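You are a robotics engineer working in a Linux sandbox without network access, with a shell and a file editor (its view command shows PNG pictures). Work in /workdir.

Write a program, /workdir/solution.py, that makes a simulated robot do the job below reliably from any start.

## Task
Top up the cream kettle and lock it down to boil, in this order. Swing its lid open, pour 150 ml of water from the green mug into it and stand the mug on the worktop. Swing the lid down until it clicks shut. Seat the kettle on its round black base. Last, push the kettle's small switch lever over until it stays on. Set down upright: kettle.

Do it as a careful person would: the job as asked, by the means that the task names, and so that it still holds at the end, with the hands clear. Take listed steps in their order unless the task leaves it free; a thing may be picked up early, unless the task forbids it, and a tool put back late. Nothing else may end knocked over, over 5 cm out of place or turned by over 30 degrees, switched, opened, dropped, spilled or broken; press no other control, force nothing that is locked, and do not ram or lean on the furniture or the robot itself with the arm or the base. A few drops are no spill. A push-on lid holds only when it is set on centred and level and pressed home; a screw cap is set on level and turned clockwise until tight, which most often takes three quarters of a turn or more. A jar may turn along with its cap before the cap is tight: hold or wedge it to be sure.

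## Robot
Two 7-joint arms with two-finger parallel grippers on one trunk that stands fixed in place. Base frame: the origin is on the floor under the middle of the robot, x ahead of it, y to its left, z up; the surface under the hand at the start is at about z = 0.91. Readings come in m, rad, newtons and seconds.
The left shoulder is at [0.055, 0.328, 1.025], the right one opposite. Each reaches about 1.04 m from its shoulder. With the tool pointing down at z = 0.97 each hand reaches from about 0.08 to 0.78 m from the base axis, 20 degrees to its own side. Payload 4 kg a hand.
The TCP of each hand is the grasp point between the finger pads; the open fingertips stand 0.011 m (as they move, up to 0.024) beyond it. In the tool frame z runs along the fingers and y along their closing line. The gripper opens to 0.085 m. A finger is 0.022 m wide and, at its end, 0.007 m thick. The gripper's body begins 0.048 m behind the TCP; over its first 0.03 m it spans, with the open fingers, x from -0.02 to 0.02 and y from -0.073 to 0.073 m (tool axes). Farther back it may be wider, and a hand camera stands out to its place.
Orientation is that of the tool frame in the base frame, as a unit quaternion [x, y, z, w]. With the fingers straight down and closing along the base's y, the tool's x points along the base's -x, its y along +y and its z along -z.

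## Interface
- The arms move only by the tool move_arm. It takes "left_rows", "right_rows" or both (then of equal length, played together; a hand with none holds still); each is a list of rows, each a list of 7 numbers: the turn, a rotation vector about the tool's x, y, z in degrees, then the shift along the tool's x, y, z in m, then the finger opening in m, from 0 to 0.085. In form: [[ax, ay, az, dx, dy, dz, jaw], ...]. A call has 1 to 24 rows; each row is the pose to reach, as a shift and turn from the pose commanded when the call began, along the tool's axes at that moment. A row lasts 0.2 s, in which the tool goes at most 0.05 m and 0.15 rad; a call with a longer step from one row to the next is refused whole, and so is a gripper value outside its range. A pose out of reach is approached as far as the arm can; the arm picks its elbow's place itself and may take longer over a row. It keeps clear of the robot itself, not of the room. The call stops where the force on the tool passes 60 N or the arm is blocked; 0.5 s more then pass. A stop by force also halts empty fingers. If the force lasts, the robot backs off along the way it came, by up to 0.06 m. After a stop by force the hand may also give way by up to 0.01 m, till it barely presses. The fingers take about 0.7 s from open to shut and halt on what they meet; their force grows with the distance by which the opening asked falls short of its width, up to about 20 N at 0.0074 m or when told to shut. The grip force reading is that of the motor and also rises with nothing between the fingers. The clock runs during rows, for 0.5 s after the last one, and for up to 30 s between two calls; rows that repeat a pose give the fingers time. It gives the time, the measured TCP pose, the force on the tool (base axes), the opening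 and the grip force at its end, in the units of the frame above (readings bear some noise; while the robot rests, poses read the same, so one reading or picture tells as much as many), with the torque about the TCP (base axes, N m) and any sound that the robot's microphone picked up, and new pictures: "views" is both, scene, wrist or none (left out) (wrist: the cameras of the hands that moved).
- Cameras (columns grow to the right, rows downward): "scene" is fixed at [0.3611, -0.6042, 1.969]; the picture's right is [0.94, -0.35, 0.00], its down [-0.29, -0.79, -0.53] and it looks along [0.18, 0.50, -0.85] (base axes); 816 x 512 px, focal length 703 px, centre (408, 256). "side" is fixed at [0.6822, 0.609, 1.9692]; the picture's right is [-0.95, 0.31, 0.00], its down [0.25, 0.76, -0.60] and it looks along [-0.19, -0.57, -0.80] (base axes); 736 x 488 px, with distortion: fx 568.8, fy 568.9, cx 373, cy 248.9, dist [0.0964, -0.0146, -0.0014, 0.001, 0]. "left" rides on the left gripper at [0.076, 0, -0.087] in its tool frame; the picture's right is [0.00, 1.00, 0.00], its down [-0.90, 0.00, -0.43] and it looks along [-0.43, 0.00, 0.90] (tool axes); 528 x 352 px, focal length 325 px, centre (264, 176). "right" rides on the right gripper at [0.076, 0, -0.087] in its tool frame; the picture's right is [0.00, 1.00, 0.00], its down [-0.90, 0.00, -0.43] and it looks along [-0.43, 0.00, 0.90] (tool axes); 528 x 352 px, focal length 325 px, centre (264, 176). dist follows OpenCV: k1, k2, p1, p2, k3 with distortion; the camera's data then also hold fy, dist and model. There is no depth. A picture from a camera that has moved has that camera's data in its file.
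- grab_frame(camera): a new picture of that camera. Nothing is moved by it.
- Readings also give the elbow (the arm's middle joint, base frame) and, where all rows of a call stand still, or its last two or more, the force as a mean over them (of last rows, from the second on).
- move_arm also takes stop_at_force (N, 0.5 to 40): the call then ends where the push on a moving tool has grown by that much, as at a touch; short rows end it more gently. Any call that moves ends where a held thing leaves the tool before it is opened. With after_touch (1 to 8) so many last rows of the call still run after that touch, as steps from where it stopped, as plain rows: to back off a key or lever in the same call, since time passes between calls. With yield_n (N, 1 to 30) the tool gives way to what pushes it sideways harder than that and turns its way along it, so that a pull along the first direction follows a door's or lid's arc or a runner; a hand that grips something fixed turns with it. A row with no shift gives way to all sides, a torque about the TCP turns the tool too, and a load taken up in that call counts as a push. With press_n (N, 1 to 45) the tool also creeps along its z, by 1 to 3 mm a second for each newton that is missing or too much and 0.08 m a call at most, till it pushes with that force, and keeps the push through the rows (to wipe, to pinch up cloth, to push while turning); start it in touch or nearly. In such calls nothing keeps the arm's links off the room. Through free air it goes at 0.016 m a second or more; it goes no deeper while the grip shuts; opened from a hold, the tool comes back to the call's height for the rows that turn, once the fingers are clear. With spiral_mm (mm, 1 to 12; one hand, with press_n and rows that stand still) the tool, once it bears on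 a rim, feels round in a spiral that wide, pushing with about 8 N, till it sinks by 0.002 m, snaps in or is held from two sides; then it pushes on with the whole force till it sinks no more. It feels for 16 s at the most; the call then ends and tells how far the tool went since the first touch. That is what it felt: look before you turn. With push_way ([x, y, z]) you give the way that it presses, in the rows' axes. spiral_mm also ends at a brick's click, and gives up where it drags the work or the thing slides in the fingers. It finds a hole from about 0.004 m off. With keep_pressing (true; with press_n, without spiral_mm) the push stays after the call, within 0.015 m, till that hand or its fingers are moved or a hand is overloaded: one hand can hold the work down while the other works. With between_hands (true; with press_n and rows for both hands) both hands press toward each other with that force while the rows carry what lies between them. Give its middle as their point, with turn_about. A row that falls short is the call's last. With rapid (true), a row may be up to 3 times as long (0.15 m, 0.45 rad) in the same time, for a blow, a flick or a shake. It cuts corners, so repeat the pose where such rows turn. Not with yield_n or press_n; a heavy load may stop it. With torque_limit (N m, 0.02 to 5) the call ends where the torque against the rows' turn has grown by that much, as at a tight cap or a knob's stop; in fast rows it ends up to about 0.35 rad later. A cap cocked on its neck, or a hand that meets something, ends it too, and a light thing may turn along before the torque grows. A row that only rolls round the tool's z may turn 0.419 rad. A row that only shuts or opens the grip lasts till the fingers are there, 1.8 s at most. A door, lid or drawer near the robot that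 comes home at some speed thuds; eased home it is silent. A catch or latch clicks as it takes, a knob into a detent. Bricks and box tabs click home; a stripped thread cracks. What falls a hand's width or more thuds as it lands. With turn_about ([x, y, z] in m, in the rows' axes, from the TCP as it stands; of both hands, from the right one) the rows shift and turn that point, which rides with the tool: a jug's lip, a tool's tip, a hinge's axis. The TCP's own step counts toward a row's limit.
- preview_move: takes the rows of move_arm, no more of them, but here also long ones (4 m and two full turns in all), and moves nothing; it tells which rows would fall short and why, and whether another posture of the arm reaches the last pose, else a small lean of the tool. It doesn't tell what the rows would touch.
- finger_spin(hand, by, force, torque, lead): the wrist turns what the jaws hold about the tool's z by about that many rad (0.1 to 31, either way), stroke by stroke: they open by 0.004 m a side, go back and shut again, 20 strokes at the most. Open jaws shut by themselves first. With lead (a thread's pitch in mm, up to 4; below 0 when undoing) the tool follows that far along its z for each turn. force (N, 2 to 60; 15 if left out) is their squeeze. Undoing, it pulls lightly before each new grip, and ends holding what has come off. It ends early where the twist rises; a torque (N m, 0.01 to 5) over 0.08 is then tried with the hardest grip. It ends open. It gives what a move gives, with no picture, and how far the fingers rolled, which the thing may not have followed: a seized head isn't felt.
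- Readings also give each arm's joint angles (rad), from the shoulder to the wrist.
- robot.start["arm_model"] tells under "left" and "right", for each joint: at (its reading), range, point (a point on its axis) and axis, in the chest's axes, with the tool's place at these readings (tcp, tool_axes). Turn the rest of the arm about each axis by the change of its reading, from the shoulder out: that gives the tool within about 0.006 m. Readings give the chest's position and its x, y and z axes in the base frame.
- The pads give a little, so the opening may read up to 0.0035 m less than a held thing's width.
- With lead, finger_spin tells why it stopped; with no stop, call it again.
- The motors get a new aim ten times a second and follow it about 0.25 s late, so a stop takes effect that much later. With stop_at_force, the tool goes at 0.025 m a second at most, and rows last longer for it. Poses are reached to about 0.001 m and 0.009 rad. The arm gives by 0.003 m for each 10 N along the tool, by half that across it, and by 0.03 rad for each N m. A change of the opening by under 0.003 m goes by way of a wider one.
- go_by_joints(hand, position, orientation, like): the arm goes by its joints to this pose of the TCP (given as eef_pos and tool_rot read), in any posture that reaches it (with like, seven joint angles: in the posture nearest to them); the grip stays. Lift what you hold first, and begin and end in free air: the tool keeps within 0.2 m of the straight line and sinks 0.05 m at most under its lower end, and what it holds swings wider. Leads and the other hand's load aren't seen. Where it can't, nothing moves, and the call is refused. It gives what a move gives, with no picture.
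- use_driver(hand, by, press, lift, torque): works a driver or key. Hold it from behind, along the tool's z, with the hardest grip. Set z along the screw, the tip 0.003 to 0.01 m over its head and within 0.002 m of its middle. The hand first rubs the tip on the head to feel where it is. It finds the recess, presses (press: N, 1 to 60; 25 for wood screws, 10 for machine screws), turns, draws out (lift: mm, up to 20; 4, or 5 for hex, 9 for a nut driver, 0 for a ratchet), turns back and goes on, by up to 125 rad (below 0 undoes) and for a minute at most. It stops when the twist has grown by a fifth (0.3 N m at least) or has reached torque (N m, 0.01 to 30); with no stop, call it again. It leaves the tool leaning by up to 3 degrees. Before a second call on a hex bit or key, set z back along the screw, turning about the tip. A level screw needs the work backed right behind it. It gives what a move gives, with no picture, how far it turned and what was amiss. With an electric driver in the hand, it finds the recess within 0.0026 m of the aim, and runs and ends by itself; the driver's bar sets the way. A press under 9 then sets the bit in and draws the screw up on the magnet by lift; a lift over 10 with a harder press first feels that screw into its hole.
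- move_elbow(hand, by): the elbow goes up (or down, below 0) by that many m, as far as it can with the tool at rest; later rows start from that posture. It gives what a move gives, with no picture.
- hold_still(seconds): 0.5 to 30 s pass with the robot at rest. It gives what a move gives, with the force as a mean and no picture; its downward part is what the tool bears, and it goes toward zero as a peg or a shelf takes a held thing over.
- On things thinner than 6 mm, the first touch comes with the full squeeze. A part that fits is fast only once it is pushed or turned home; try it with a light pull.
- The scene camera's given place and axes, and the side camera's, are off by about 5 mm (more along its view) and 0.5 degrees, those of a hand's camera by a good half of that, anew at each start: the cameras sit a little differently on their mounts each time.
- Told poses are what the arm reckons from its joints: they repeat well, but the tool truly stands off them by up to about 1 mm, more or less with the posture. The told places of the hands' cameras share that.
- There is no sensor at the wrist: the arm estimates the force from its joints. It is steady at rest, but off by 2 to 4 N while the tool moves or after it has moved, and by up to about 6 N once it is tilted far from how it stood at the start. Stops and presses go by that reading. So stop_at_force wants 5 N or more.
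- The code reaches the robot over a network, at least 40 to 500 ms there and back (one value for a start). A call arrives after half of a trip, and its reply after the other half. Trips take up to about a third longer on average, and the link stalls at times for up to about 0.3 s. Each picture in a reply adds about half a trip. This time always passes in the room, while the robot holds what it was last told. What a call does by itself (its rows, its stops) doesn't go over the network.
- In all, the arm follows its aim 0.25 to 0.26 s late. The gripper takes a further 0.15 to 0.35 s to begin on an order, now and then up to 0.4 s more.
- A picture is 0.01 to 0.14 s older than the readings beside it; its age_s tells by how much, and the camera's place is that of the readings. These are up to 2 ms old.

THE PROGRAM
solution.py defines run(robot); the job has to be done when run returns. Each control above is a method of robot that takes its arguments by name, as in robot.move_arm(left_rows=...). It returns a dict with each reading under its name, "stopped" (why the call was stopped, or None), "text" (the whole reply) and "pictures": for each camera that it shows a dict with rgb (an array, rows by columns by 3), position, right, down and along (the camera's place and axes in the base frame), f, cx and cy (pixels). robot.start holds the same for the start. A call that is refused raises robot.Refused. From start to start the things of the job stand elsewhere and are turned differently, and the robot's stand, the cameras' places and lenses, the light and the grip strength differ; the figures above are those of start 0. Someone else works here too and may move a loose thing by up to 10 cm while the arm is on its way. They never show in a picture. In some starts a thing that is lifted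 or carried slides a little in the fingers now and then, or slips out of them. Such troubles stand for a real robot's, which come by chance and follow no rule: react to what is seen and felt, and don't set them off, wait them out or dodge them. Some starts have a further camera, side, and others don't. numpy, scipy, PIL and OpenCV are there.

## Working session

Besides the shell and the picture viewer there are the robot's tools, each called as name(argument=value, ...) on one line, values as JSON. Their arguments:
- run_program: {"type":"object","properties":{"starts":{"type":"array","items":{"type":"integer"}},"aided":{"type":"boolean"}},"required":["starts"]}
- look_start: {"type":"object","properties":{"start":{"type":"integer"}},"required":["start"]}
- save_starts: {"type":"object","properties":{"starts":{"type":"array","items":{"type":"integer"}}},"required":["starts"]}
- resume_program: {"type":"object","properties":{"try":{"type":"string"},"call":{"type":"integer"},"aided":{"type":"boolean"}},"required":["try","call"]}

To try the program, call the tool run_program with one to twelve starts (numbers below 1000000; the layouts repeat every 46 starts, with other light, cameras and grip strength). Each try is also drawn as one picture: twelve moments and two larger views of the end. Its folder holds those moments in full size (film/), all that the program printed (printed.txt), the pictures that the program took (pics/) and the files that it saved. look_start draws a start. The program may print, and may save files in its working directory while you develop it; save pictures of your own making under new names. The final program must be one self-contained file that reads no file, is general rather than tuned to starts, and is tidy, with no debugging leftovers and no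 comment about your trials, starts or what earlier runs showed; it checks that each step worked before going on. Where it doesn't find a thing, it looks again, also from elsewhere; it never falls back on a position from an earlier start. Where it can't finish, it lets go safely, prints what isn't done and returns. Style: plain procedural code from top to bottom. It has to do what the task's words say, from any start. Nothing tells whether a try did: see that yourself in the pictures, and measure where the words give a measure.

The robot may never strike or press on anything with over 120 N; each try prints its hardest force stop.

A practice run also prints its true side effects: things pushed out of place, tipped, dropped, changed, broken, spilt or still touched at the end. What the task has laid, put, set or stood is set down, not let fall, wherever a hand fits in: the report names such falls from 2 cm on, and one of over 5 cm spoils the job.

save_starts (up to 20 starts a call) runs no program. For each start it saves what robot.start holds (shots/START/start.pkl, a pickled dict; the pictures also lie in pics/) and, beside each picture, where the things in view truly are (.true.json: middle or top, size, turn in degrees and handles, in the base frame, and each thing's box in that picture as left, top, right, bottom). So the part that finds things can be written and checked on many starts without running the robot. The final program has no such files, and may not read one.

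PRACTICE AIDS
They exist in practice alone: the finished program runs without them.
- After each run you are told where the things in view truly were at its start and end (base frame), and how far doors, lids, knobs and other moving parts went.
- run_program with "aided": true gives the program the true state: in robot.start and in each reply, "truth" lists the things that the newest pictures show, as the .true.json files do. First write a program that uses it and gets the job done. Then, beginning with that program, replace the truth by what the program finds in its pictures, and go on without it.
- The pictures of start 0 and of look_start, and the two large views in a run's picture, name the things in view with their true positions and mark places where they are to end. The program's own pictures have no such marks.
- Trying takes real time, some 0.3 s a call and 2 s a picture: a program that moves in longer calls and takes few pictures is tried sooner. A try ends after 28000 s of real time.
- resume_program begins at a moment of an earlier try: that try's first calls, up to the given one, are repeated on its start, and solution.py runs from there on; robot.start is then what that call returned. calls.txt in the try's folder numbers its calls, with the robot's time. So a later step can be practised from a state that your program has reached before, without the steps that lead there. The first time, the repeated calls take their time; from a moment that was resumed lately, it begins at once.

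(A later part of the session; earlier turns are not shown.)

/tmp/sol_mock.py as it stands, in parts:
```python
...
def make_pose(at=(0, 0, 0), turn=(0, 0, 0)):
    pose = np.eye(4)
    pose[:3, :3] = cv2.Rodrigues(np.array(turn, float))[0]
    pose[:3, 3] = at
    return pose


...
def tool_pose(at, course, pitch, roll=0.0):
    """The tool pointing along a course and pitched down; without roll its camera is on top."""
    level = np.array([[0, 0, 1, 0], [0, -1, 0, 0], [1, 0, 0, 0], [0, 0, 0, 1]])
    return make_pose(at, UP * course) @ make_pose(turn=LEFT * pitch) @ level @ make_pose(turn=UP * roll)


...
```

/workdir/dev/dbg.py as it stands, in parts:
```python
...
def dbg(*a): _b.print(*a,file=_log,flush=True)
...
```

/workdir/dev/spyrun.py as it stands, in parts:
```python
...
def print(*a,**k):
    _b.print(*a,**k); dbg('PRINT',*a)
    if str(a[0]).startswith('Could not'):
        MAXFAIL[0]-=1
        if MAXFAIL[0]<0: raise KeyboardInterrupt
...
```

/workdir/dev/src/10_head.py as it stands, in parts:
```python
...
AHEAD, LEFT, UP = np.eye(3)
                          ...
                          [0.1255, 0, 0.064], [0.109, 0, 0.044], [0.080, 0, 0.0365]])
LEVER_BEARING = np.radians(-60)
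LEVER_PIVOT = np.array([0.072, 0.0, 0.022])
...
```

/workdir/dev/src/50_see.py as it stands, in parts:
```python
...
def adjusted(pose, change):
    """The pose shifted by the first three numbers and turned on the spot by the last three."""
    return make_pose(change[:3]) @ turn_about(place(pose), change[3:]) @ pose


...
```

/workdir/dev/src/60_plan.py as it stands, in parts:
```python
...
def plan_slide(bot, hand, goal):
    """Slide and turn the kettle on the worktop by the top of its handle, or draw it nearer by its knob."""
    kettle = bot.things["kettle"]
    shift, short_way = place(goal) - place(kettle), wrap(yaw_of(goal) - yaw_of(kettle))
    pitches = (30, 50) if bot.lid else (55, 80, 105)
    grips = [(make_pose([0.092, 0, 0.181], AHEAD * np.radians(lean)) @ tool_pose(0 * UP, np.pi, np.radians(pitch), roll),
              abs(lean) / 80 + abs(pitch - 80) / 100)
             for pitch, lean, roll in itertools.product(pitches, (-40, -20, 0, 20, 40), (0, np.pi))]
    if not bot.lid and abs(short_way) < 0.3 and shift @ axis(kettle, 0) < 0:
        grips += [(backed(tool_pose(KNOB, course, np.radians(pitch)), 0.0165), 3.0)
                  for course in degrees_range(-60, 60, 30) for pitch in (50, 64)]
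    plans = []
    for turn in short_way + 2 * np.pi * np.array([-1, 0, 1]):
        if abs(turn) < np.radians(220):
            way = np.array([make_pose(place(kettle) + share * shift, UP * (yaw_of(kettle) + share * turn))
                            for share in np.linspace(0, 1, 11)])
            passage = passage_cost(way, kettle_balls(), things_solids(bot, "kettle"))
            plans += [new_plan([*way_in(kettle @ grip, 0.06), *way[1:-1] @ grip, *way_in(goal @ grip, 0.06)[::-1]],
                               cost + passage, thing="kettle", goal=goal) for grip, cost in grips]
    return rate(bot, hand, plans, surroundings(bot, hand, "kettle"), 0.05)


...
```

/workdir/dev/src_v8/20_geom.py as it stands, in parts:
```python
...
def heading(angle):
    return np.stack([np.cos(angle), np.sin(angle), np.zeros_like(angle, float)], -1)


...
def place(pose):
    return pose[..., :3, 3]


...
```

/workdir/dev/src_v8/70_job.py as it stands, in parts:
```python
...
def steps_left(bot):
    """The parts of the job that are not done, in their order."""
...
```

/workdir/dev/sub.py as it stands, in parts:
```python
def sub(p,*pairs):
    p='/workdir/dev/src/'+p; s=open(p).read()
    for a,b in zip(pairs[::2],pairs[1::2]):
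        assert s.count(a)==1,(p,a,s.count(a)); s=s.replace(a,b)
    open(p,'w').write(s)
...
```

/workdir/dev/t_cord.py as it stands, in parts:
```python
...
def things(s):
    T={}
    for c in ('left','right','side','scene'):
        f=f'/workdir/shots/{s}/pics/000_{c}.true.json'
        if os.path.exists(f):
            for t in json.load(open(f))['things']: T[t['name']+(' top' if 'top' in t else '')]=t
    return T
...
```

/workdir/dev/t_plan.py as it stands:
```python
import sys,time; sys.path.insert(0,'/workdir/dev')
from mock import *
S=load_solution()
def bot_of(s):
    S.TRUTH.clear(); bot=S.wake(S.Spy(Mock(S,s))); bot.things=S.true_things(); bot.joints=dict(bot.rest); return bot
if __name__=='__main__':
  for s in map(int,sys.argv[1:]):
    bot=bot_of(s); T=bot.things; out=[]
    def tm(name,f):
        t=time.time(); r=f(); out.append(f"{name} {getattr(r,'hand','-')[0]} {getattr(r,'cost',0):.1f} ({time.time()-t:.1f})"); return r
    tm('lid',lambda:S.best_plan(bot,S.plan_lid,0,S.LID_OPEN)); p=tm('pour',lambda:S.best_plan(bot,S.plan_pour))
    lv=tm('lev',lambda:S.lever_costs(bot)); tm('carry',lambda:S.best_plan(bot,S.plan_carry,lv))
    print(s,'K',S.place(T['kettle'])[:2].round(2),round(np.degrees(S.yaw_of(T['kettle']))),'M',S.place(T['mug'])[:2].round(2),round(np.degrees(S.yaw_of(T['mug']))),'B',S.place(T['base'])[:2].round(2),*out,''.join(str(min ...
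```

```bash
cd /workdir/dev; cat > /tmp/e.py <<'EOF'
from sub import *
sub('src/60_plan.py', '''    grips = [(make_pose([0.092, 0, 0.181], AHEAD * np.radians(lean)) @ tool_pose(0 * UP, np.pi, np.radians(pitch), roll),
''', '''    grips = [(make_pose(HANDLE_TOP, AHEAD * np.radians(lean)) @ tool_pose(0 * UP, np.pi, np.radians(pitch), roll),
''')
sub('src/10_head.py', '''LEVER_BEARING = ''', '''HANDLE_TOP = np.array([0.092, 0.0, 0.181])
LEVER_BEARING = ''')
EOF
cat sub.py; cat build.sh; PYTHONPATH=. python3 /tmp/e.py; ./build.sh dev/dbg.py dev/spyrun.py; cp ../solution.py /tmp/sol_mock.py; awk 'length>120' src/*.py; (time SOL=/tmp/sol_mock.py python3 t_job.py 3) 2>&1 | tail -20; (time python3 t_mv.py 041_start803533) 2>&1 | tail -12; ./build.sh
```

```text
def sub(p,*pairs):
    p='/workdir/dev/src/'+p; s=open(p).read()
    for a,b in zip(pairs[::2],pairs[1::2]):
        assert s.count(a)==1,(p,a,s.count(a)); s=s.replace(a,b)
    open(p,'w').write(s)
def redef(p,name,text):
    import re
    p='/workdir/dev/src/'+p; s=open(p).read().rstrip('\n')+'\n\n\n'
    m=re.search(r'^def '+name+r'\(.*?\n\n\n',s,re.S|re.M); assert m,name
    open(p,'w').write((s[:m.start()]+(text.strip('\n')+'\n\n\n' if text else '')+s[m.end():]).rstrip('\n')+'\n')
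#!/bin/bash
# build.sh [extra dev files...]  : concatenates dev/src/*.py (+ extras) into solution.py
cd /workdir; python3 - "$@" <<'P'
import sys,glob
parts=[open(f).read().strip('\n') for f in sorted(glob.glob('dev/src/*.py'))+sys.argv[1:]]
open('solution.py','w').write('\n\n\n'.join(parts)+'\n')
P
python3 -m py_compile solution.py
    grips = [(make_pose([0.092, 0, 0.181], AHEAD * np.radians(lean)) @ tool_pose(0 * UP, np.pi, np.radians(pitch), roll),
3 ok cpu 25 take_:l7.3 swing:r1.0 take_:r3.3 take_:r2.8 swing:r1.0 slide:r0.9 carry:l2.6 switc:r0.7

real	0m25.546s
user	0m22.896s
sys	0m0.121s
_start803533 4 24 

real	1m6.301s
user	1m8.545s
sys	0m2.357sTraceback (most recent call last):
  File "/tmp/e.py", line 2, in <module>
    sub('src/60_plan.py', '''    grips = [(make_pose([0.092, 0, 0.181], AHEAD * np.radians(lean)) @ tool_pose(0 * UP, np.pi, np.radians(pitch), roll),
    ~~~^^^^^^^^^^^^^^^^^^^^^^^^^^^^^^^^^^^^^^^^^^^^^^^^^^^^^^^^^^^^^^^^^^^^^^^^^^^^^^^^^^^^^^^^^^^^^^^^^^^^^^^^^^^^^^^^^^^^^^^^^^^^^^^^^^^^^^^^^^^^^^^
    ''', '''    grips = [(make_pose(HANDLE_TOP, AHEAD * np.radians(lean)) @ tool_pose(0 * UP, np.pi, np.radians(pitch), roll),
    ^^^^^^^^^^^^^^^^^^^^^^^^^^^^^^^^^^^^^^^^^^^^^^^^^^^^^^^^^^^^^^^^^^^^^^^^^^^^^^^^^^^^^^^^^^^^^^^^^^^^^^^^^^^^^^^^^^^^^^^^^^
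    ''')
    ^^^^
  File "/workdir/dev/sub.py", line 2, in sub
    p='/workdir/dev/src/'+p; s=open(p).read()
                               ~~~~^^^
FileNotFoundError: [Errno 2] No such file or directory: '/workdir/dev/src/src/60_plan.py'
```

```bash
cd /workdir/dev; sed -i "s#'src/#'#" /tmp/e.py; PYTHONPATH=. python3 /tmp/e.py; ./build.sh; awk 'length>120' ../solution.py; cat t_mv.py; cat t_cord.py | head -50; ls ../runs | tail -40
```

```text
# replay the looks of unaided runs with one thing believed to be up to 10 cm from where it is
from t_plan import *
import re,glob
def obs_of(run):
    G=[pickle.load(open(f,'rb')) for f in sorted(glob.glob(run+'/g*.pkl'))]; G=[g for g in G if g['who'][1]=='observe']; n=len({g['cam'] for g in G})
    L=[l for l in open(run+'/log.txt') if l.startswith('    SEE')]; N={k[:3]:k for k in('kitchen',*S.LOOSE_THINGS)}
    acts=[];a='start';k=0
    for l in open(run+'/log.txt'):
        if l.startswith('BEGIN'): a=l.split()[1];k=0
        if l.startswith('    SEE'): acts.append((a,k)); k+=1
    for i,l in enumerate(L):
        T={N[a]:S.standing(float(x),float(y),np.radians(float(w or 0))) for a,x,y,w in re.findall(r'(\w{3}) (-?[\d.]+),(-?[\d.]+)(?: y(-?\d+))?',l)}
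        yield G[i*n:i*n+n],T,S.LID_OPEN*('lid 82' in l),acts[i],'OFFSEAT' in l
class R:
    def grab_frame(s,camera): return dict(pictures={camera:s.p[camera]})
def setup(bot,G):
    bot.robot=R(); bot.robot.p={g['cam']:g['pic'] for g in G}; bot.cameras=list(bot.robot.p); S.note(bot,G[-1]['last'])
if __name__=='__main__':
  for run in sorted(sum([glob.glob(f'/workdir/runs/{p}*') for p in sys.argv[1:]],[])):
    s=int(run.split('start')[1]); rng=np.random.default_rng(s); bot=bot_of(s%46%36); bad=[]; n=0
    for i,(G,T,lid,(act,k),seated) in enumerate(obs_of(run)):
        setup(bot,G)
        if not i: [S.take_view(bot,c) for c in bot.cameras]
        if k>1 or seated or not i: continue
        for name in ('mug','kettle','base'):
            d=rng.uniform(0.02,0.1); bot.things={**T,name:S.adjusted(T[name],[*d*S.heading(rng.uniform(0,6.28)),0,0,rng.uniform(-0.5,0.5)*(name!='base')*rng.integers(2)])}; bot.lid=lid
            seen=S.observe(bot); n+=1
            for m in ('mug','kettle','base'):
                if m not in seen: bad.append(f'{i}:{act[:7]}{k} {name[:3]}+{d*1000:.0f}:lost {m[:3]}')
                else:
                    e,a=S.gap_between(seen[m],T[m])
                    if e>0.005 or a>0.1 and m!='base': bad.append(f'{i}:{act[:7]}{k} {name[:3]}+{d*1000:.0f}:WRONG {m[:3]} {e*1000:.0f}mm {np.degrees(a):.0f}d')
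            if bot.lid!=lid: bad.append(f'{i}:{act[:7]}{k} {name[:3]}+{d*1000:.0f}:LID')
    print(run[-12:],len(bot.cameras),n,' | '.join(bad),flush=True)
import json,os,numpy as np
def things(s):
    T={}
    for c in ('left','right','side','scene'):
        f=f'/workdir/shots/{s}/pics/000_{c}.true.json'
        if os.path.exists(f):
            for t in json.load(open(f))['things']: T[t['name']+(' top' if 'top' in t else '')]=t
    return T
if __name__=='__main__':
  rows=[]
  for s in range(36):
    T=things(s); b=T['kettle base top']; C=np.array(T['microwave power dial']['centre'])-[0.36,0.527,0]+[0.228,0.3785,0] if 'microwave power dial' in T else np.array(T['left kitchen unit worktop top']['top'])-[0.31,-0.375,0]
    p=C[:2]+[0.605,-0.30]; d=p-b['top'][:2]; th=(b['yaw']-90-np.degrees(np.arctan2(d[1],d[0]))+180)%360-180
    rows.append((abs(th),s,round(th),round(np.linalg.norm(d),3),b['top'][:2],round(np.degrees(np.arctan2(d[1],d[0])))))
  for r in sorted(rows)[::-1][:22]: print(r[1:])
038_start27
038_start7
039_start138002
039_start184033
039_start230016
039_start276020
039_start46025
039_start92012
040_start102224
040_start153337
040_start204428
040_start255548
040_start306651
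040_start357758
040_start408877
040_start51131
041_start175225
041_start241004
041_start379968
041_start389621
041_start48306
041_start545011
041_start564985
041_start706429
041_start711634
041_start803533
041_start82763
041_start943506
042_start158309
042_start24361
042_start279068
042_start331274
042_start376251
042_start380446
042_start425899
042_start578517
042_start591641
042_start619834
042_start824204
042_start869700
```

```bash
cd /workdir/dev; python3 t_cord.py; for d in ../runs/04*; do s=${d##*start}; echo -n "$(basename $d):$((s%46)) "; done; ls ../runs/042_start158309 | head -20
```

```text
(2, -177, np.float64(0.229), [0.772, 0.141], -45)
(32, -164, np.float64(0.17), [0.78, 0.102], -26)
(33, 163, np.float64(0.235), [0.799, 0.271], -55)
(3, 152, np.float64(0.252), [0.856, 0.246], -60)
(13, -149, np.float64(0.242), [0.642, 0.0], -5)
(6, 147, np.float64(0.183), [0.747, 0.201], -42)
(12, -144, np.float64(0.148), [0.903, 0.153], -57)
(24, 138, np.float64(0.215), [0.694, 0.08], -28)
(8, 132, np.float64(0.218), [0.739, 0.225], -64)
(7, -128, np.float64(0.232), [0.702, 0.124], -39)
(27, -104, np.float64(0.199), [0.729, 0.155], -39)
(23, -101, np.float64(0.27), [0.717, 0.192], -52)
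(10, -96, np.float64(0.299), [0.695, 0.26], -37)
(34, 93, np.float64(0.215), [0.751, 0.093], -32)
(14, 92, np.float64(0.204), [0.782, 0.206], -60)
(1, 78, np.float64(0.173), [0.78, 0.168], -54)
(30, -74, np.float64(0.29), [0.549, 0.087], -12)
(28, -73, np.float64(0.176), [0.713, 0.075], -15)
(4, 63, np.float64(0.222), [0.826, 0.058], -21)
(35, 62, np.float64(0.217), [0.638, 0.074], -26)
(31, -60, np.float64(0.276), [0.796, 0.12], -31)
(22, 55, np.float64(0.252), [0.694, 0.108], -18)
040_start102224:12 040_start153337:19 040_start204428:4 040_start255548:18 040_start306651:15 040_start357758:16 040_start408877:29 040_start51131:25 041_start175225:11 041_start241004:10 041_start379968:8 041_start389621:1 041_start48306:6 041_start545011:3 041_start564985:13 041_start706429:7 041_start711634:14 041_start803533:5 041_start82763:9 041_start943506:0 042_start158309:23 042_start24361:27 042_start279068:32 042_start331274:28 042_start376251:17 042_start380446:26 042_start425899:31 042_start578517:21 042_start591641:35 042_start619834:30 042_start824204:22 042_start869700:24 calls.txt
film
film.png
g007_scene.pkl
g008_right.pkl
g009_left.pkl
g013_scene.pkl
g014_right.pkl
g015_left.pkl
g017_scene.pkl
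g018_right.pkl
g019_left.pkl
g022_left.pkl
g024_left.pkl
g028_left.pkl
g035_scene.pkl
g036_right.pkl
g037_left.pkl
g041_scene.pkl
g042_right.pkl
```

View /workdir/runs/042_start279068/film.png

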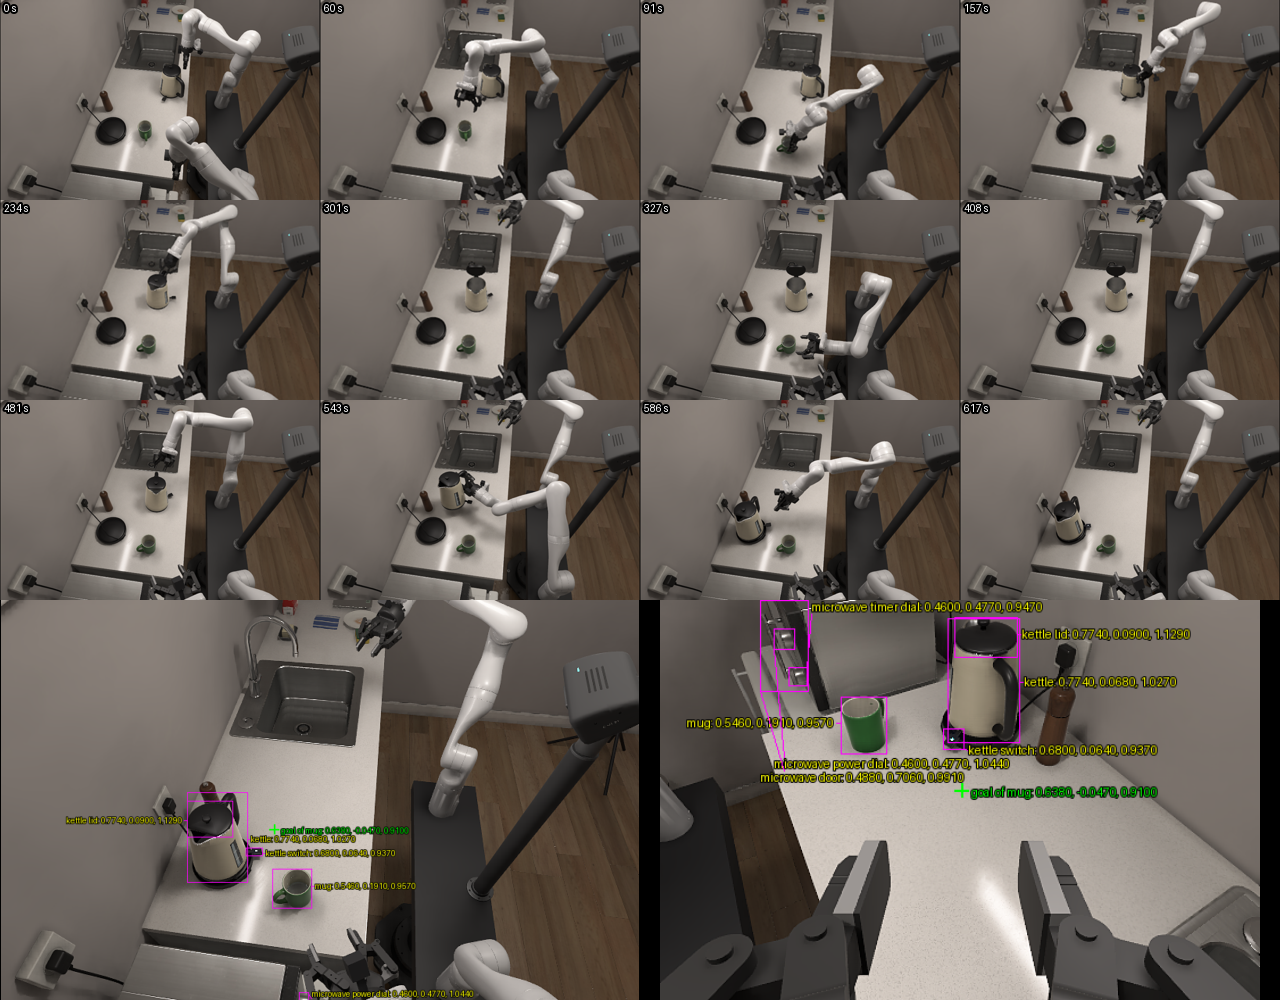

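```bash
cd /workdir/dev; cat dbg.py spyrun.py watch.py /tmp/p.py /tmp/half.py; cat ev.sh st.sh
```

```text
# ---- development only
import builtins as _b, time as _time, pickle as _pickle, sys as _sys
_log=open('log.txt','w')
np.set_printoptions(suppress=True,precision=4,linewidth=200)
def dbg(*a): _b.print(*a,file=_log,flush=True)
TRUTH={}
def _things(r):
    for t in r.get('truth',None) or []:
        TRUTH[t['name']+(' top' if 'top' in t else '')]=t
class Spy:
    def __init__(s,robot):
        s.r=robot; s.start=dict(robot.start); s.t0=_time.time()
        if 'arm_model' not in s.start: dbg('no arm model'); s.start['arm_model']=_pickle.load(open('/workdir/shots/0/start.pkl','rb'))['arm_model']
        s.Refused=robot.Refused; s.n=0; s.hs=HANDS; _things(robot.start); s.last=robot.start
    def __getattr__(s,name):
        def call(**k):
            who=[]; f=_sys._getframe(1)
            while f and f.f_code.co_name!='run': who.append(f.f_code.co_name); f=f.f_back
            who=[w for w in who if w not in('play','glide','travel','go_to','<listcomp>','<genexpr>')][:2]
            try: r=getattr(s.r,name)(**k)
            except s.Refused as e: dbg('  REFUSED',name,who,e); raise
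            s.n+=1; _things(r)
            if name=='grab_frame':
                _pickle.dump(dict(cam=k['camera'],pic=dict(r['pictures'][k['camera']]),last={a:b for a,b in s.last.items() if a not in('pictures','truth')},truth=dict(TRUTH),fresh=[t['name'] for t in r.get('truth',None) or []],who=who),open(f"g{s.n:03d}_{k['camera']}.pkl",'wb'))
            if 't' in r:
                s.last=r
                hs=[k['hand']] if 'hand' in k else [h for h in HANDS if h+'_rows' in k] or s.hs
                s.hs=hs
                extra=[l for l in r['text'].split('\n') if not l.startswith(('left_','right_','chest','t:','left joints','right joints','stops so','hardest'))]
                for h in hs:
                    dbg(f"  #{s.n} {r['t']} ({_time.time()-s.t0:.0f}) {name[:2]} {'<'.join(who)} {h[0]}",r[h+'_eef_pos'],'F',r.get(h+'_mean force',r[h+'_ft_force']),'T',r[h+'_wrist_torque'],'w',r[h+'_gripper_width'],r[h+'_finger_force'],*(['dq',np.abs(np.array(k['like'])-r[h+'_joint angles']).max().round(2)] if 'like' in k else []),'q',np.round(r[h+'_joint angles'],2).tolist(),*extra)
            return r
        return call
KP=np.array([[0.0315,0,0.098],[0.1251,0,0.113],[0.0616,0,0.199],[0.0359,-0.0625,0.022],[-0.0128,0,0.222]])
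def true_kettle():
    T=TRUTH; M=KP.copy(); M[4]=apply(turn_about(HINGE,LEFT*np.radians(T['kettle lid']['now'])),M[4])
    P=np.array([T['kettle']['centre'],T['kettle']['handles'][0],T['kettle lid']['pivot'],T['kettle switch']['pivot'] if 'kettle switch' in T else [0,0,0],T['kettle lid']['handles'][0]])
    if abs(np.linalg.norm(P[3]-P[0])-np.linalg.norm(M[3]-M[0]))>0.0015 or abs(np.linalg.norm(P[3]-P[1])-np.linalg.norm(M[3]-M[1]))>0.0015: P=P[[0,1,2,4]];M=M[[0,1,2,4]]
    R=Rotation.align_vectors(P-P.mean(0),M-M.mean(0))[0]
    if T['kettle']['tilt']==0: R=Rotation.from_euler('z',R.as_euler('ZYX')[0])
    return make_pose(P.mean(0)-R.apply(M.mean(0)),R.as_rotvec())
def show(pose): return f"{place(pose).round(4)} ypr {Rotation.from_matrix(pose[:3,:3]).as_euler('ZYX',degrees=True).round(1)}"
def true_things():
    T=TRUTH; m=T['mug']; y=np.radians(m['yaw']); c=np.array(m['centre'])-0.019*heading(y)
    C=np.array(T['microwave power dial']['centre'])-[0.36,0.527,0]+[0.228,0.3785,0]
    mill=T['pepper mill']['centre'] if 'pepper mill' in T else C+[0.52,-0.388,0]
    return dict(kettle=true_kettle(),mug=standing(c[0],c[1],y),base=standing(*T['kettle base top']['top'][:2]),kitchen=standing(C[0],C[1]),mill=standing(*mill[:2]))
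def preload(s):
    import json
    for c in['left','right','side','scene']: _things(dict(truth=json.load(open(f'/workdir/shots/{s}/pics/000_{c}.true.json'))['things']))
_run=run; _wake=wake; PRESET={}; MAXFAIL=[2]
def wake(robot):
    bot=_wake(robot); vars(bot).update(PRESET); return bot
def print(*a,**k):
    _b.print(*a,**k); dbg('PRINT',*a)
    if str(a[0]).startswith('Could not'):
        MAXFAIL[0]-=1
        if MAXFAIL[0]<0: raise KeyboardInterrupt
def run(robot):
    try: _run(Spy(robot))
    except KeyboardInterrupt: _b.print('dev abort')
# ---- development only: log what the vision finds against the truth
_observe,_gauge,_lamp,_steer,_begin=observe,gauge,lamp_is_lit,steer_kettle,begin
def _e(a,b):
    d=(place(a)-place(b))*1000; r=np.degrees(turn_between(b,a)); return d,r
def observe(bot,**c):
    t=_time.process_time(); seen=_observe(bot,**c); out=[]
    try: T=true_things()
    except KeyError: T={}
    for n,p in {**bot.things,**seen}.items():
        if n in T and not (n=='mug' and c.keys()&{'mug'}):
            d,r=_e(p,T[n]); out.append(f"{n[:3]} {d[0]:.0f},{d[1]:.0f}"+(f",{d[2]:.0f} t{np.hypot(*r[:2]):.1f}" if n=='kettle' and abs(d[2])+np.hypot(*r[:2])>0.15 else '')+(f" y{r[2]:.1f}" if n in('kettle','mug') else ''))
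        elif n not in T: out.append(f"{n[:3]} {place(p)[0]:.3f},{place(p)[1]:.3f}"+(f" y{np.degrees(yaw_of(p)):.0f}" if n in('kettle','mug') else ''))
    if not missing(bot) and off_base(bot.things)<0.1: out.append(f"OFFSEAT {off_seat(bot)*1000:.1f}"+(f" true {off_seat(changed(bot,things=T))*1000:.1f}" +' '+show(T['kettle'])+_tb() if T else ''))
    dbg('    SEE',' | '.join(out),'lid',round(np.degrees(bot.lid)),TRUTH.get('kettle lid',{}).get('now'),*(['MISSING',*[n for n in('kitchen',*LOOSE_THINGS) if n not in {**bot.things,**seen} or n in c and n not in seen]] if len(bot.things)<5 or c.keys()-seen.keys() else []),f'{_time.process_time()-t:.1f}s')
    return seen
def gauge(bot,hand,mug):
    m,w=_gauge(bot,hand,mug); d,r=_e(m,mug); dbg('    GAUGE',f'{w:.1f} ml',d.round(1),r.round(1)); return m,w
def lamp_is_lit(bot,hand):
    r=_lamp(bot,hand); dbg('    LAMP',r); return r
def steer_kettle(*a):
    r=_steer(*a); dbg('    STEER',_tb(),show(true_kettle()) if TRUTH else ''); return r
def begin(bot,plan,name):
    dbg('BEGIN',_sys._getframe(1).f_code.co_name.replace('reach',_sys._getframe(2).f_code.co_name),getattr(plan,'hand','-'),round(plan.cost,1)); _begin(bot,plan,name)
def _tb():
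    b=TRUTH.get('kettle base top'); return f" B{b['top']} {b['yaw']}" if b else ''
MAXFAIL[0]=4
_wake2=wake
def wake(robot):
    bot=_wake2(robot)
    if int(abs(robot.start['pictures']['scene']['position'][0])*1e4+0.5)%2 and 'side' in bot.cameras: bot.cameras.remove('side'); _b.print('no side')
    return bot
#!/bin/bash
# ev.sh run : events only
grep -E "^(BEGIN|PRINT|    (SEE|GAUGE|LAMP|CORD|STEER)|  REFUSED)|heard|stopped" /workdir/runs/$1/log.txt | sed -e 's/ q \[[^]]*\]//; s/ T \[[^]]*\]//; s/; the commanded pose is now the measured one//; s/: the force on the tool changed by as much as was asked/ touch/' | tr -s ' ' | cut -c1-${2:-200}
#!/bin/bash
for r in "$@"; do echo "== $r"; ./ev.sh $r 400 | awk '/OFFSEAT/{l=$0; next} /BEGIN|PRINT/{if(l)print l; l=""} /STEER/{l=""} /BEGIN (nudge|carry|switch|slide|take)|CORD|STEER|PRINT|MISSING|stopped|LAMP/{print}' | sed -e 's/SEE kit.*| ket/ket/; s/ lid 0 -*0.0 0..s//' | cut -c1-190; done
```

```bash
cd /workdir/dev; cat > inject.py <<'EOF'
# ---- development only: believe a thing to stand elsewhere when a step is planned
MAXFAIL[0]=12
_survey=survey; _done=set()
def survey(bot):
    _survey(bot)
    left=list(steps_left(bot))
    if not left: return
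    rng=np.random.default_rng(int(abs(place(bot.things['base'])[0])*1e5)+len(_done))
    for name in {'open the lid':['kettle'],'pour the water':['mug','kettle'],'seat the kettle':['kettle','base']}.get(left[0],[]):
        if (left[0],name) in _done: continue
        _done.add((left[0],name))
        for _ in range(50):
            p=adjusted(bot.things[name],[*rng.uniform(0.05,0.1)*heading(rng.uniform(0,6.28)),0,0,0])
            if all(np.linalg.norm(place(p)-place(q))>0.19 for n,q in bot.things.items() if n not in(name,'kitchen','mill')): break
        dbg('PRINT inject',name,(place(p)-place(bot.things[name])).round(3)); _b.print('inject',left[0],name); bot.things[name]=p
        return
EOF
./build.sh dev/dbg.py dev/spyrun.py dev/watch.py dev/inject.py /tmp/half.py; python3 -c "
for l in (20,2,33,34): print(l+46*(1500+l*13))"
```

```text
80980
70198
88767
89366
```

run_program(starts=[80980,70198,88767,89366])

```text
start 80980: the program ran to its end; ended at 576 s after 262 calls; force stops 0; side effects: none; picture: runs/043_start80980/film.png
truly, at the start (base frame, m): kettle lid middle [0.698, -0.222, 1.109], turned to -0.0 degrees (shut 0.0, open 82.0); mug middle [0.363, 0.313, 0.957], turned 11.0 degrees; kettle middle [0.672, -0.21, 1.008], turned 156.0 degrees; left kitchen unit worktop top [0.588, 0.003, 0.91], turned -90.0 degrees; kettle base top [0.538, 0.054, 0.927], turned 68.0 degrees; kettle switch middle [0.69, -0.112, 0.932], turned to -0.0 degrees (shut 0.0, open 14.0); microwave power dial middle [0.41, 0.527, 1.044], turned to 180.0 degrees (shut 0.0, open 180.0); microwave timer dial middle [0.41, 0.527, 0.947], turned to 0.0 degrees (shut 0.0, open 300.0); kettle base middle [0.538, 0.054, 0.921], turned -112.0 degrees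; microwave door middle [0.438, 0.756, 0.991], turned to 0.0 degrees (shut 0.0, open 100.0)
truly, at the end (base frame, m): kettle lid middle [0.542, 0.051, 1.125], turned to -0.0 degrees (shut 0.0, open 82.0); mug middle [0.489, 0.241, 0.957], turned 37.0 degrees; kettle middle [0.546, 0.024, 1.024], turned -80.0 degrees; left kitchen unit worktop top [0.588, 0.003, 0.91], turned -90.0 degrees; kettle base top [0.538, 0.054, 0.927], turned 68.0 degrees; kettle switch middle [0.456, -0.016, 0.939], turned to 14.0 degrees (shut 0.0, open 14.0); microwave power dial middle [0.41, 0.527, 1.044], turned to 180.0 degrees (shut 0.0, open 180.0); microwave timer dial middle [0.41, 0.527, 0.947], turned to 0.0 degrees (shut 0.0, open 300.0); tap spout middle [0.75, -0.67, 1.182], turned to 0.0 degrees (shut 0.0, open 60.0)
truly, parts that move: kettle lid turns from 0 (shut) to 82 (open) degrees: -0 at the start, -0 to 82 on the way, -0 at the end; kettle switch turns from 0 (shut) to 14 (open) degrees: -0 at the start, -0 to 14 on the way, 14 at the end; microwave power dial turns from 0 (shut) to 180 (open) degrees: 180 at the start, 180 to 180 on the way, 180 at the end; microwave timer dial turns from 0 (shut) to 300 (open) degrees: 0 at the start, 0 to 0 on the way, 0 at the end; microwave door turns from 0 (shut) to 100 (open) degrees: 0 at the start, 0 to 0 on the way, 0 at the end; tap spout turns from 0 (shut) to 60 (open) degrees: 0 at the start, 0 to 0 on the way, 0 at the end
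no side
inject open the lid kettle
Could not open the lid: the kettle is not where it was
inject pour the water mug
Could not pour the water: the mug is not where it was
inject pour the water kettle
Could not pour the water: the kettle is not where it was
inject seat the kettle kettle
Could not seat the kettle: the kettle is not where it was
inject seat the kettle base
Could not seat the kettle: the base is not where it was
Done, with 144 ml poured.

start 70198: the program ran to its end; ended at 770 s after 298 calls; force stops 0; side effects: none; picture: runs/043_start70198/film.png
truly, at the start (base frame, m): kettle lid middle [0.77, -0.38, 1.109], turned to -0.0 degrees (shut 0.0, open 82.0); mug middle [0.524, 0.213, 0.957], turned 46.0 degrees; kettle middle [0.786, -0.356, 1.008], turned 58.0 degrees; left kitchen unit worktop top [0.638, -0.097, 0.91], turned -90.0 degrees; kettle base top [0.772, 0.141, 0.927], turned -132.0 degrees; kettle switch middle [0.88, -0.387, 0.932], turned to -0.0 degrees (shut 0.0, open 14.0); microwave power dial middle [0.46, 0.427, 1.044], turned to 180.0 degrees (shut 0.0, open 180.0); microwave timer dial middle [0.46, 0.427, 0.947], turned to 0.0 degrees (shut 0.0, open 300.0); microwave door middle [0.488, 0.656, 0.991], turned to 0.0 degrees (shut 0.0, open 100.0)
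truly, at the end (base frame, m): kettle lid middle [0.76, 0.124, 1.131], turned to -0.0 degrees (shut 0.0, open 82.0); mug middle [0.518, 0.217, 0.957], turned 55.0 degrees; kettle middle [0.771, 0.103, 1.029], turned -80.0 degrees; left kitchen unit worktop top [0.638, -0.097, 0.91], turned -90.0 degrees; kettle base top [0.774, 0.139, 0.927], turned -131.0 degrees; kettle switch middle [0.688, 0.071, 0.934], turned to 14.0 degrees (shut 0.0, open 14.0); microwave power dial middle [0.46, 0.427, 1.044], turned to 180.0 degrees (shut 0.0, open 180.0); microwave timer dial middle [0.46, 0.427, 0.947], turned to 0.0 degrees (shut 0.0, open 300.0); microwave door middle [0.488, 0.656, 0.991], turned to 0.0 degrees (shut 0.0, open 100.0)
truly, parts that move: kettle lid turns from 0 (shut) to 82 (open) degrees: -0 at the start, -0 to 82 on the way, -0 at the end; kettle switch turns from 0 (shut) to 14 (open) degrees: -0 at the start, -0 to 14 on the way, 14 at the end; microwave power dial turns from 0 (shut) to 180 (open) degrees: 180 at the start, 180 to 180 on the way, 180 at the end; microwave timer dial turns from 0 (shut) to 300 (open) degrees: 0 at the start, 0 to 0 on the way, 0 at the end; microwave door turns from 0 (shut) to 100 (open) degrees: 0 at the start, 0 to 0 on the way, 0 at the end
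no side
inject open the lid kettle
Could not open the lid: the kettle is not where it was
inject pour the water mug
Could not pour the water: the mug is not where it was
inject pour the water kettle
Could not pour the water: the kettle is not where it was
Could not pour the water: the mug is not between the fingers
inject seat the kettle kettle
Could not seat the kettle: the kettle is not where it was
inject seat the kettle base
Could not seat the kettle: the base is not where it was
Done, with 151 ml poured.

start 88767: the program ran to its end; ended at 640 s after 282 calls; force stops 0; side effects: none; picture: runs/043_start88767/film.png
truly, at the start (base frame, m): kettle lid middle [0.486, -0.177, 1.109], turned to -0.0 degrees (shut 0.0, open 82.0); mug middle [0.574, 0.303, 0.957], turned 132.0 degrees; kettle middle [0.512, -0.188, 1.008], turned -22.0 degrees; left kitchen unit worktop top [0.638, 0.003, 0.91], turned -90.0 degrees; kettle base top [0.799, 0.271, 0.927], turned -162.0 degrees; kettle switch middle [0.498, -0.286, 0.932], turned to -0.0 degrees (shut 0.0, open 14.0); microwave power dial middle [0.46, 0.527, 1.044], turned to 180.0 degrees (shut 0.0, open 180.0); microwave timer dial middle [0.46, 0.527, 0.947], turned to 0.0 degrees (shut 0.0, open 300.0)
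truly, at the end (base frame, m): kettle lid middle [0.796, 0.259, 1.13], turned to -0.0 degrees (shut 0.0, open 82.0); mug middle [0.544, 0.189, 0.957], turned 39.0 degrees; kettle middle [0.817, 0.241, 1.029], turned -57.0 degrees; left kitchen unit worktop top [0.638, 0.003, 0.91], turned -90.0 degrees; kettle base top [0.799, 0.271, 0.927], turned -162.0 degrees; kettle switch middle [0.755, 0.175, 0.936], turned to 14.0 degrees (shut 0.0, open 14.0); microwave power dial middle [0.46, 0.527, 1.044], turned to 180.0 degrees (shut 0.0, open 180.0); microwave timer dial middle [0.46, 0.527, 0.947], turned to 0.0 degrees (shut 0.0, open 300.0)
truly, parts that move: kettle lid turns from 0 (shut) to 82 (open) degrees: -0 at the start, -0 to 82 on the way, -0 at the end; kettle switch turns from 0 (shut) to 14 (open) degrees: -0 at the start, -0 to 14 on the way, 14 at the end; microwave power dial turns from 0 (shut) to 180 (open) degrees: 180 at the start, 180 to 180 on the way, 180 at the end; microwave timer dial turns from 0 (shut) to 300 (open) degrees: 0 at the start, 0 to 0 on the way, 0 at the end; tap spout turns from 0 (shut) to 60 (open) degrees: 0 at the start, 0 to 0 on the way, 0 at the end
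no side
inject open the lid kettle
Could not open the lid: the kettle is not where it was
inject pour the water mug
Could not pour the water: the mug is not where it was
inject pour the water kettle
Could not pour the water: the kettle is not where it was
inject seat the kettle kettle
Could not seat the kettle: the kettle is not where it was
inject seat the kettle base
Could not seat the kettle: the base is not where it was
Done, with 150 ml poured.

start 89366: the program ran to its end; ended at 519 s after 278 calls; force stops 0; side effects: none; picture: runs/043_start89366/film.png
truly, at the start (base frame, m): kettle lid middle [0.486, -0.309, 1.109], turned to -0.0 degrees (shut 0.0, open 82.0); mug middle [0.426, 0.196, 0.957], turned 18.0 degrees; kettle middle [0.493, -0.336, 1.008], turned -76.0 degrees; left kitchen unit worktop top [0.638, -0.097, 0.91], turned -90.0 degrees; kettle base top [0.751, 0.093, 0.927], turned 151.0 degrees; kettle switch middle [0.405, -0.384, 0.932], turned to -0.0 degrees (shut 0.0, open 14.0); microwave power dial middle [0.46, 0.427, 1.044], turned to 180.0 degrees (shut 0.0, open 180.0); microwave timer dial middle [0.46, 0.427, 0.947], turned to 0.0 degrees (shut 0.0, open 300.0); microwave door middle [0.488, 0.656, 0.991], turned to 0.0 degrees (shut 0.0, open 100.0)
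truly, at the end (base frame, m): kettle lid middle [0.752, 0.092, 1.125], turned to -0.0 degrees (shut 0.0, open 82.0); mug middle [0.541, 0.194, 0.957], turned 42.0 degrees; kettle middle [0.747, 0.065, 1.024], turned -100.0 degrees; left kitchen unit worktop top [0.638, -0.097, 0.91], turned -90.0 degrees; kettle base top [0.751, 0.093, 0.927], turned 151.0 degrees; kettle switch middle [0.649, 0.058, 0.939], turned to 14.0 degrees (shut 0.0, open 14.0); microwave power dial middle [0.46, 0.427, 1.044], turned to 180.0 degrees (shut 0.0, open 180.0); microwave timer dial middle [0.46, 0.427, 0.947], turned to 0.0 degrees (shut 0.0, open 300.0); microwave door middle [0.488, 0.656, 0.991], turned to 0.0 degrees (shut 0.0, open 100.0)
truly, parts that move: kettle lid turns from 0 (shut) to 82 (open) degrees: -0 at the start, -0 to 82 on the way, -0 at the end; kettle switch turns from 0 (shut) to 14 (open) degrees: -0 at the start, -0 to 14 on the way, 14 at the end; microwave power dial turns from 0 (shut) to 180 (open) degrees: 180 at the start, 180 to 180 on the way, 180 at the end; microwave timer dial turns from 0 (shut) to 300 (open) degrees: 0 at the start, 0 to 0 on the way, 0 at the end; microwave door turns from 0 (shut) to 100 (open) degrees: 0 at the start, 0 to 0 on the way, 0 at the end; tap spout turns from 0 (shut) to 60 (open) degrees: 0 at the start, 0 to 0 on the way, 0 at the end
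no side
inject open the lid kettle
Could not open the lid: the kettle is not where it was
inject pour the water mug
Could not pour the water: the mug is not where it was
inject pour the water kettle
Could not pour the water: the kettle is not where it was
Could not pour the water: the mug is not between the fingers
inject seat the kettle kettle
Could not seat the kettle: the kettle is not where it was
inject seat the kettle base
Could not seat the kettle: the base is not where it was
Done, with 148 ml poured.
```

```bash
cd /workdir/dev; for r in 043_start70198 043_start89366; do echo == $r; n=$(grep -n "mug is not between" ../runs/$r/log.txt | cut -d: -f1); sed -n "$((n-26)),$((n+8))p" ../runs/$r/log.txt | sed -e 's/ q \[[^]]*\]//; s/ T \[[^]]*\]//' | cut -c1-200; done
```

```text
== 043_start70198
PRINT Could not pour the water: the mug is not where it was
  #95 310.5 (753) go swing<rest r [0.3446, 0.1743, 1.0549] F [-2.3, -0.6, -1.7] w 0.0851 0.1 dq 0.02
  #96 317.9 (769) go swing<rest r [0.4074, -0.44, 1.3414] F [-3.0, 2.7, 2.8] w 0.0851 0.1 dq 0.04
  #97 319.4 (770) ho pause<rest r [0.4074, -0.44, 1.3415] F [-3.09, 2.36, 2.3] w 0.0851 0.0
    SEE kit 0.330,0.282 | mil 0.848,-0.109 | bas 0.771,0.144 | ket 0.533,-0.146 y-79 | mug 0.511,0.204 y44 lid 82 None 0.6s
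PRINT inject kettle [ 0.085 -0.004  0.   ]
BEGIN take_mug right 3.0
  #101 323.2 (780) mo set_jaw<begin r [0.4074, -0.44, 1.3415] F [-2.9, 2.07, 2.38] w 0.0851 0.1
  #102 333.7 (801) go swing<begin r [0.4177, 0.2057, 1.068] F [-2.5, 0.7, -0.1] w 0.0851 0.0 dq 0.01
  #103 335.2 (803) ho pause<begin r [0.4178, 0.2056, 1.0682] F [-2.21, 0.95, -0.05] w 0.0851 0.1
    SEE kit 0.330,0.282 | mil 0.850,-0.111 | bas 0.772,0.143 | mug 0.511,0.203 y44 | ket 0.534,-0.148 y-78 lid 82 None 2.5s
PRINT Could not pour the water: the kettle is not where it was
  #107 350.1 (835) go swing<rest r [0.4074, -0.4399, 1.3419] F [-3.8, 2.7, 4.5] w 0.0851 0.0 dq 0.03
  #108 351.6 (837) ho pause<rest r [0.4075, -0.4399, 1.3419] F [-3.86, 2.79, 4.31] w 0.0851 0.1
    SEE kit 0.330,0.282 | mil 0.848,-0.109 | bas 0.771,0.144 | mug 0.511,0.204 y44 | ket 0.533,-0.145 y-79 lid 82 None 0.9s
BEGIN take_mug right 3.1
  #112 356.0 (847) mo set_jaw<begin r [0.4075, -0.4399, 1.3419] F [-3.67, 3.01, 3.94] w 0.0851 0.0
  #113 366.6 (868) go swing<begin r [0.4183, 0.2055, 1.0676] F [-0.7, 0.3, 0.0] w 0.0851 0.0 dq 0.03
  #114 368.1 (872) ho pause<begin r [0.4182, 0.2055, 1.0681] F [-0.43, -0.63, 0.57] w 0.0851 0.0
    SEE kit 0.330,0.282 | mil 0.850,-0.111 | bas 0.772,0.143 | mug 0.511,0.203 y45 | ket 0.534,-0.148 y-78 lid 82 None 0.9s
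  #118 375.1 (888) mo feel<reach r [0.4463, 0.2031, 0.9972] F [-2.0, 1.3, 1.0] w 0.0851 0.0
    SEE kit 0.330,0.282 | mil 0.850,-0.111 | bas 0.772,0.143 | mug 0.511,0.203 y44 | ket 0.534,-0.148 y-79 lid 82 None 0.8s
  #122 381.8 (904) mo feel<reach r [0.5115, 0.2025, 0.9704] F [-2.7, 1.0, -0.8] w 0.0851 0.2
  #123 384.1 (910) mo set_jaw<pinch r [0.5112, 0.2023, 0.9716] F [-2.35, 0.77, 0.25] w 0.0776 40.9
    GAUGE 200.7 ml [-0.   2.7 -0.3] [-0.1 -0.1 -0. ]
  #125 387.8 (930) mo carry_mug<pour r [0.5119, 0.202, 1.0671] F [-1.6, -1.0, 1.5] w 0.0 23.5 stopped in row 11 (right hand): the held thing left the tool; the commanded pose is now the measured one
PRINT Could not pour the water: the mug is not between the fingers
  #126 390.0 (934) mo set_jaw<let_go r [0.5114, 0.2019, 1.0645] F [-3.1, 1.33, 0.29] w 0.0851 0.1
  #127 392.7 (940) mo let_go<stand_back r [0.4281, 0.2033, 1.1583] F [-1.2, 0.5, 0.5] w 0.0851 0.0
  #128 402.6 (960) go swing<rest r [0.4072, -0.44, 1.342] F [-3.5, 3.8, 2.5] w 0.0851 0.0 dq 0.04
  #129 404.1 (964) ho pause<rest r [0.4072, -0.44, 1.3419] F [-3.17, 3.68, 2.95] w 0.0851 0.0
    SEE kit 0.330,0.282 | mil 0.848,-0.109 | bas 0.771,0.144 | mug 0.506,0.204 y53 | ket 0.533,-0.145 y-79 lid 82 None 0.9s
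BEGIN take_mug right 3.2
  #133 408.3 (976) mo set_jaw<begin r [0.4072, -0.44, 1.3419] F [-2.72, 4.1, 3.01] w 0.0851 0.0
  #134 415.0 (989) go swing<begin r [0.4891, -0.2335, 1.293] F [-2.2, 0.0, -0.9] w 0.0851 0.1 dq 0.09
== 043_start89366
    SEE kit 0.330,0.286 | mil 0.849,-0.110 | bas 0.752,0.093 | ket 0.485,-0.309 y-75 | mug 0.530,0.180 y36 lid 82 None 1.8s
PRINT Could not pour the water: the mug is not where it was
  #76 149.4 (404) go swing<rest r [0.4068, -0.4398, 1.3416] F [0.6, 3.1, 0.4] w 0.0851 0.0 dq 0.04
  #77 150.6 (406) ho pause<rest r [0.4069, -0.4397, 1.3416] F [0.66, 3.35, 0.58] w 0.0851 0.1
    SEE kit 0.330,0.286 | mil 0.849,-0.108 | bas 0.752,0.095 | ket 0.485,-0.308 y-75 | mug 0.529,0.183 y35 lid 82 None 0.7s
PRINT inject kettle [0.056 0.038 0.   ]
BEGIN take_mug right 3.0
  #81 152.6 (414) mo set_jaw<begin r [0.4069, -0.4397, 1.3416] F [0.9, 4.0, 0.14] w 0.0851 0.0
  #82 162.6 (432) go swing<begin r [0.438, 0.1983, 1.068] F [0.3, 3.2, -0.2] w 0.0851 0.1 dq 0.02
  #83 163.7 (435) ho pause<begin r [0.4382, 0.1981, 1.0684] F [0.02, 2.95, -0.91] w 0.0851 0.0
    SEE kit 0.330,0.286 | mil 0.849,-0.110 | bas 0.752,0.094 | mug 0.530,0.180 y36 | ket 0.485,-0.309 y-75 lid 82 None 2.6s
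PRINT Could not pour the water: the kettle is not where it was
  #87 176.5 (467) go swing<rest r [0.4068, -0.44, 1.3413] F [-0.1, 5.2, 0.5] w 0.0851 0.0 dq 0.04
  #88 177.7 (470) ho pause<rest r [0.4069, -0.4401, 1.3413] F [-0.17, 5.36, -0.07] w 0.0851 0.0
    SEE kit 0.330,0.286 | mil 0.849,-0.108 | bas 0.752,0.095 | mug 0.529,0.183 y35 | ket 0.485,-0.308 y-75 lid 82 None 0.7s
BEGIN take_mug right 3.0
  #92 179.7 (476) mo set_jaw<begin r [0.4069, -0.4401, 1.3413] F [0.04, 5.38, 0.22] w 0.0851 0.1
  #93 189.7 (494) go swing<begin r [0.438, 0.199, 1.0688] F [-0.3, 1.7, 1.7] w 0.0851 0.0 dq 0.03
  #94 190.8 (496) ho pause<begin r [0.4381, 0.1988, 1.069] F [-0.15, 2.02, 1.26] w 0.0851 0.1
    SEE kit 0.330,0.286 | mil 0.849,-0.110 | bas 0.752,0.094 | mug 0.530,0.180 y36 | ket 0.485,-0.309 y-75 lid 82 None 0.8s
  #98 195.8 (508) mo feel<reach r [0.4663, 0.1909, 0.9966] F [-0.4, 2.6, -0.1] w 0.0851 0.1
    SEE kit 0.330,0.286 | mil 0.849,-0.110 | bas 0.752,0.094 | mug 0.530,0.180 y36 | ket 0.485,-0.309 y-75 lid 82 None 0.8s
  #102 200.2 (519) mo feel<reach r [0.5297, 0.1794, 0.9702] F [-2.3, 3.3, -1.3] w 0.0851 0.1
  #103 202.1 (523) mo set_jaw<pinch r [0.5297, 0.1801, 0.9709] F [-1.58, 3.89, -1.28] w 0.0781 33.6
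    GAUGE 200.6 ml [ 0.5 -1.1 -0.5] [ 0.2 -0.2 -0. ]
  #105 205.2 (533) mo carry_mug<pour r [0.5297, 0.1797, 1.0824] F [0.1, 2.9, -0.7] w 0.0 27.1 stopped in row 12 (right hand): the held thing left the tool; the commanded pose is now the measured one
PRINT Could not pour the water: the mug is not between the fingers
  #106 206.9 (536) mo set_jaw<let_go r [0.5297, 0.1804, 1.0793] F [1.49, 2.12, 0.55] w 0.0847 0.1
  #107 209.3 (541) mo let_go<stand_back r [0.4477, 0.1934, 1.1738] F [0.9, 2.1, -1.7] w 0.0847 0.1
  #108 218.5 (558) go swing<rest r [0.4071, -0.4396, 1.3415] F [-0.5, 4.9, 0.0] w 0.0847 0.1 dq 0.03
  #109 219.7 (561) ho pause<rest r [0.4071, -0.4395, 1.3416] F [-0.82, 4.65, 0.09] w 0.0847 0.1
    SEE kit 0.330,0.286 | mil 0.849,-0.108 | bas 0.752,0.095 | mug 0.527,0.184 y40 | ket 0.485,-0.308 y-75 lid 82 None 0.9s
BEGIN take_mug right 3.1
  #113 221.9 (567) mo set_jaw<begin r [0.4071, -0.4395, 1.3416] F [-1.04, 4.85, -0.25] w 0.0847 0.0
  #114 232.0 (585) go swing<begin r [0.4345, 0.1926, 1.0679] F [0.9, 4.0, 1.9] w 0.0847 0.0 dq 0.02
```

```bash
cd /workdir/dev; ./build.sh; cp -r src src_v9; cp ../solution.py /workdir/dev/solution_v9.py; md5sum ../solution.py; grep -nE "open\(|pickle|truth|dbg|development" ../solution.py; tail -5 ../solution.py
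```

```text
d83b0894971080be41eadc2ee11c549b  ../solution.py
        stand_back(bot)
    if steps_left(bot):
        print("Not done:", ", ".join(steps_left(bot)))
    else:
        print(f"Done, with {bot.poured:.0f} ml poured.")
```

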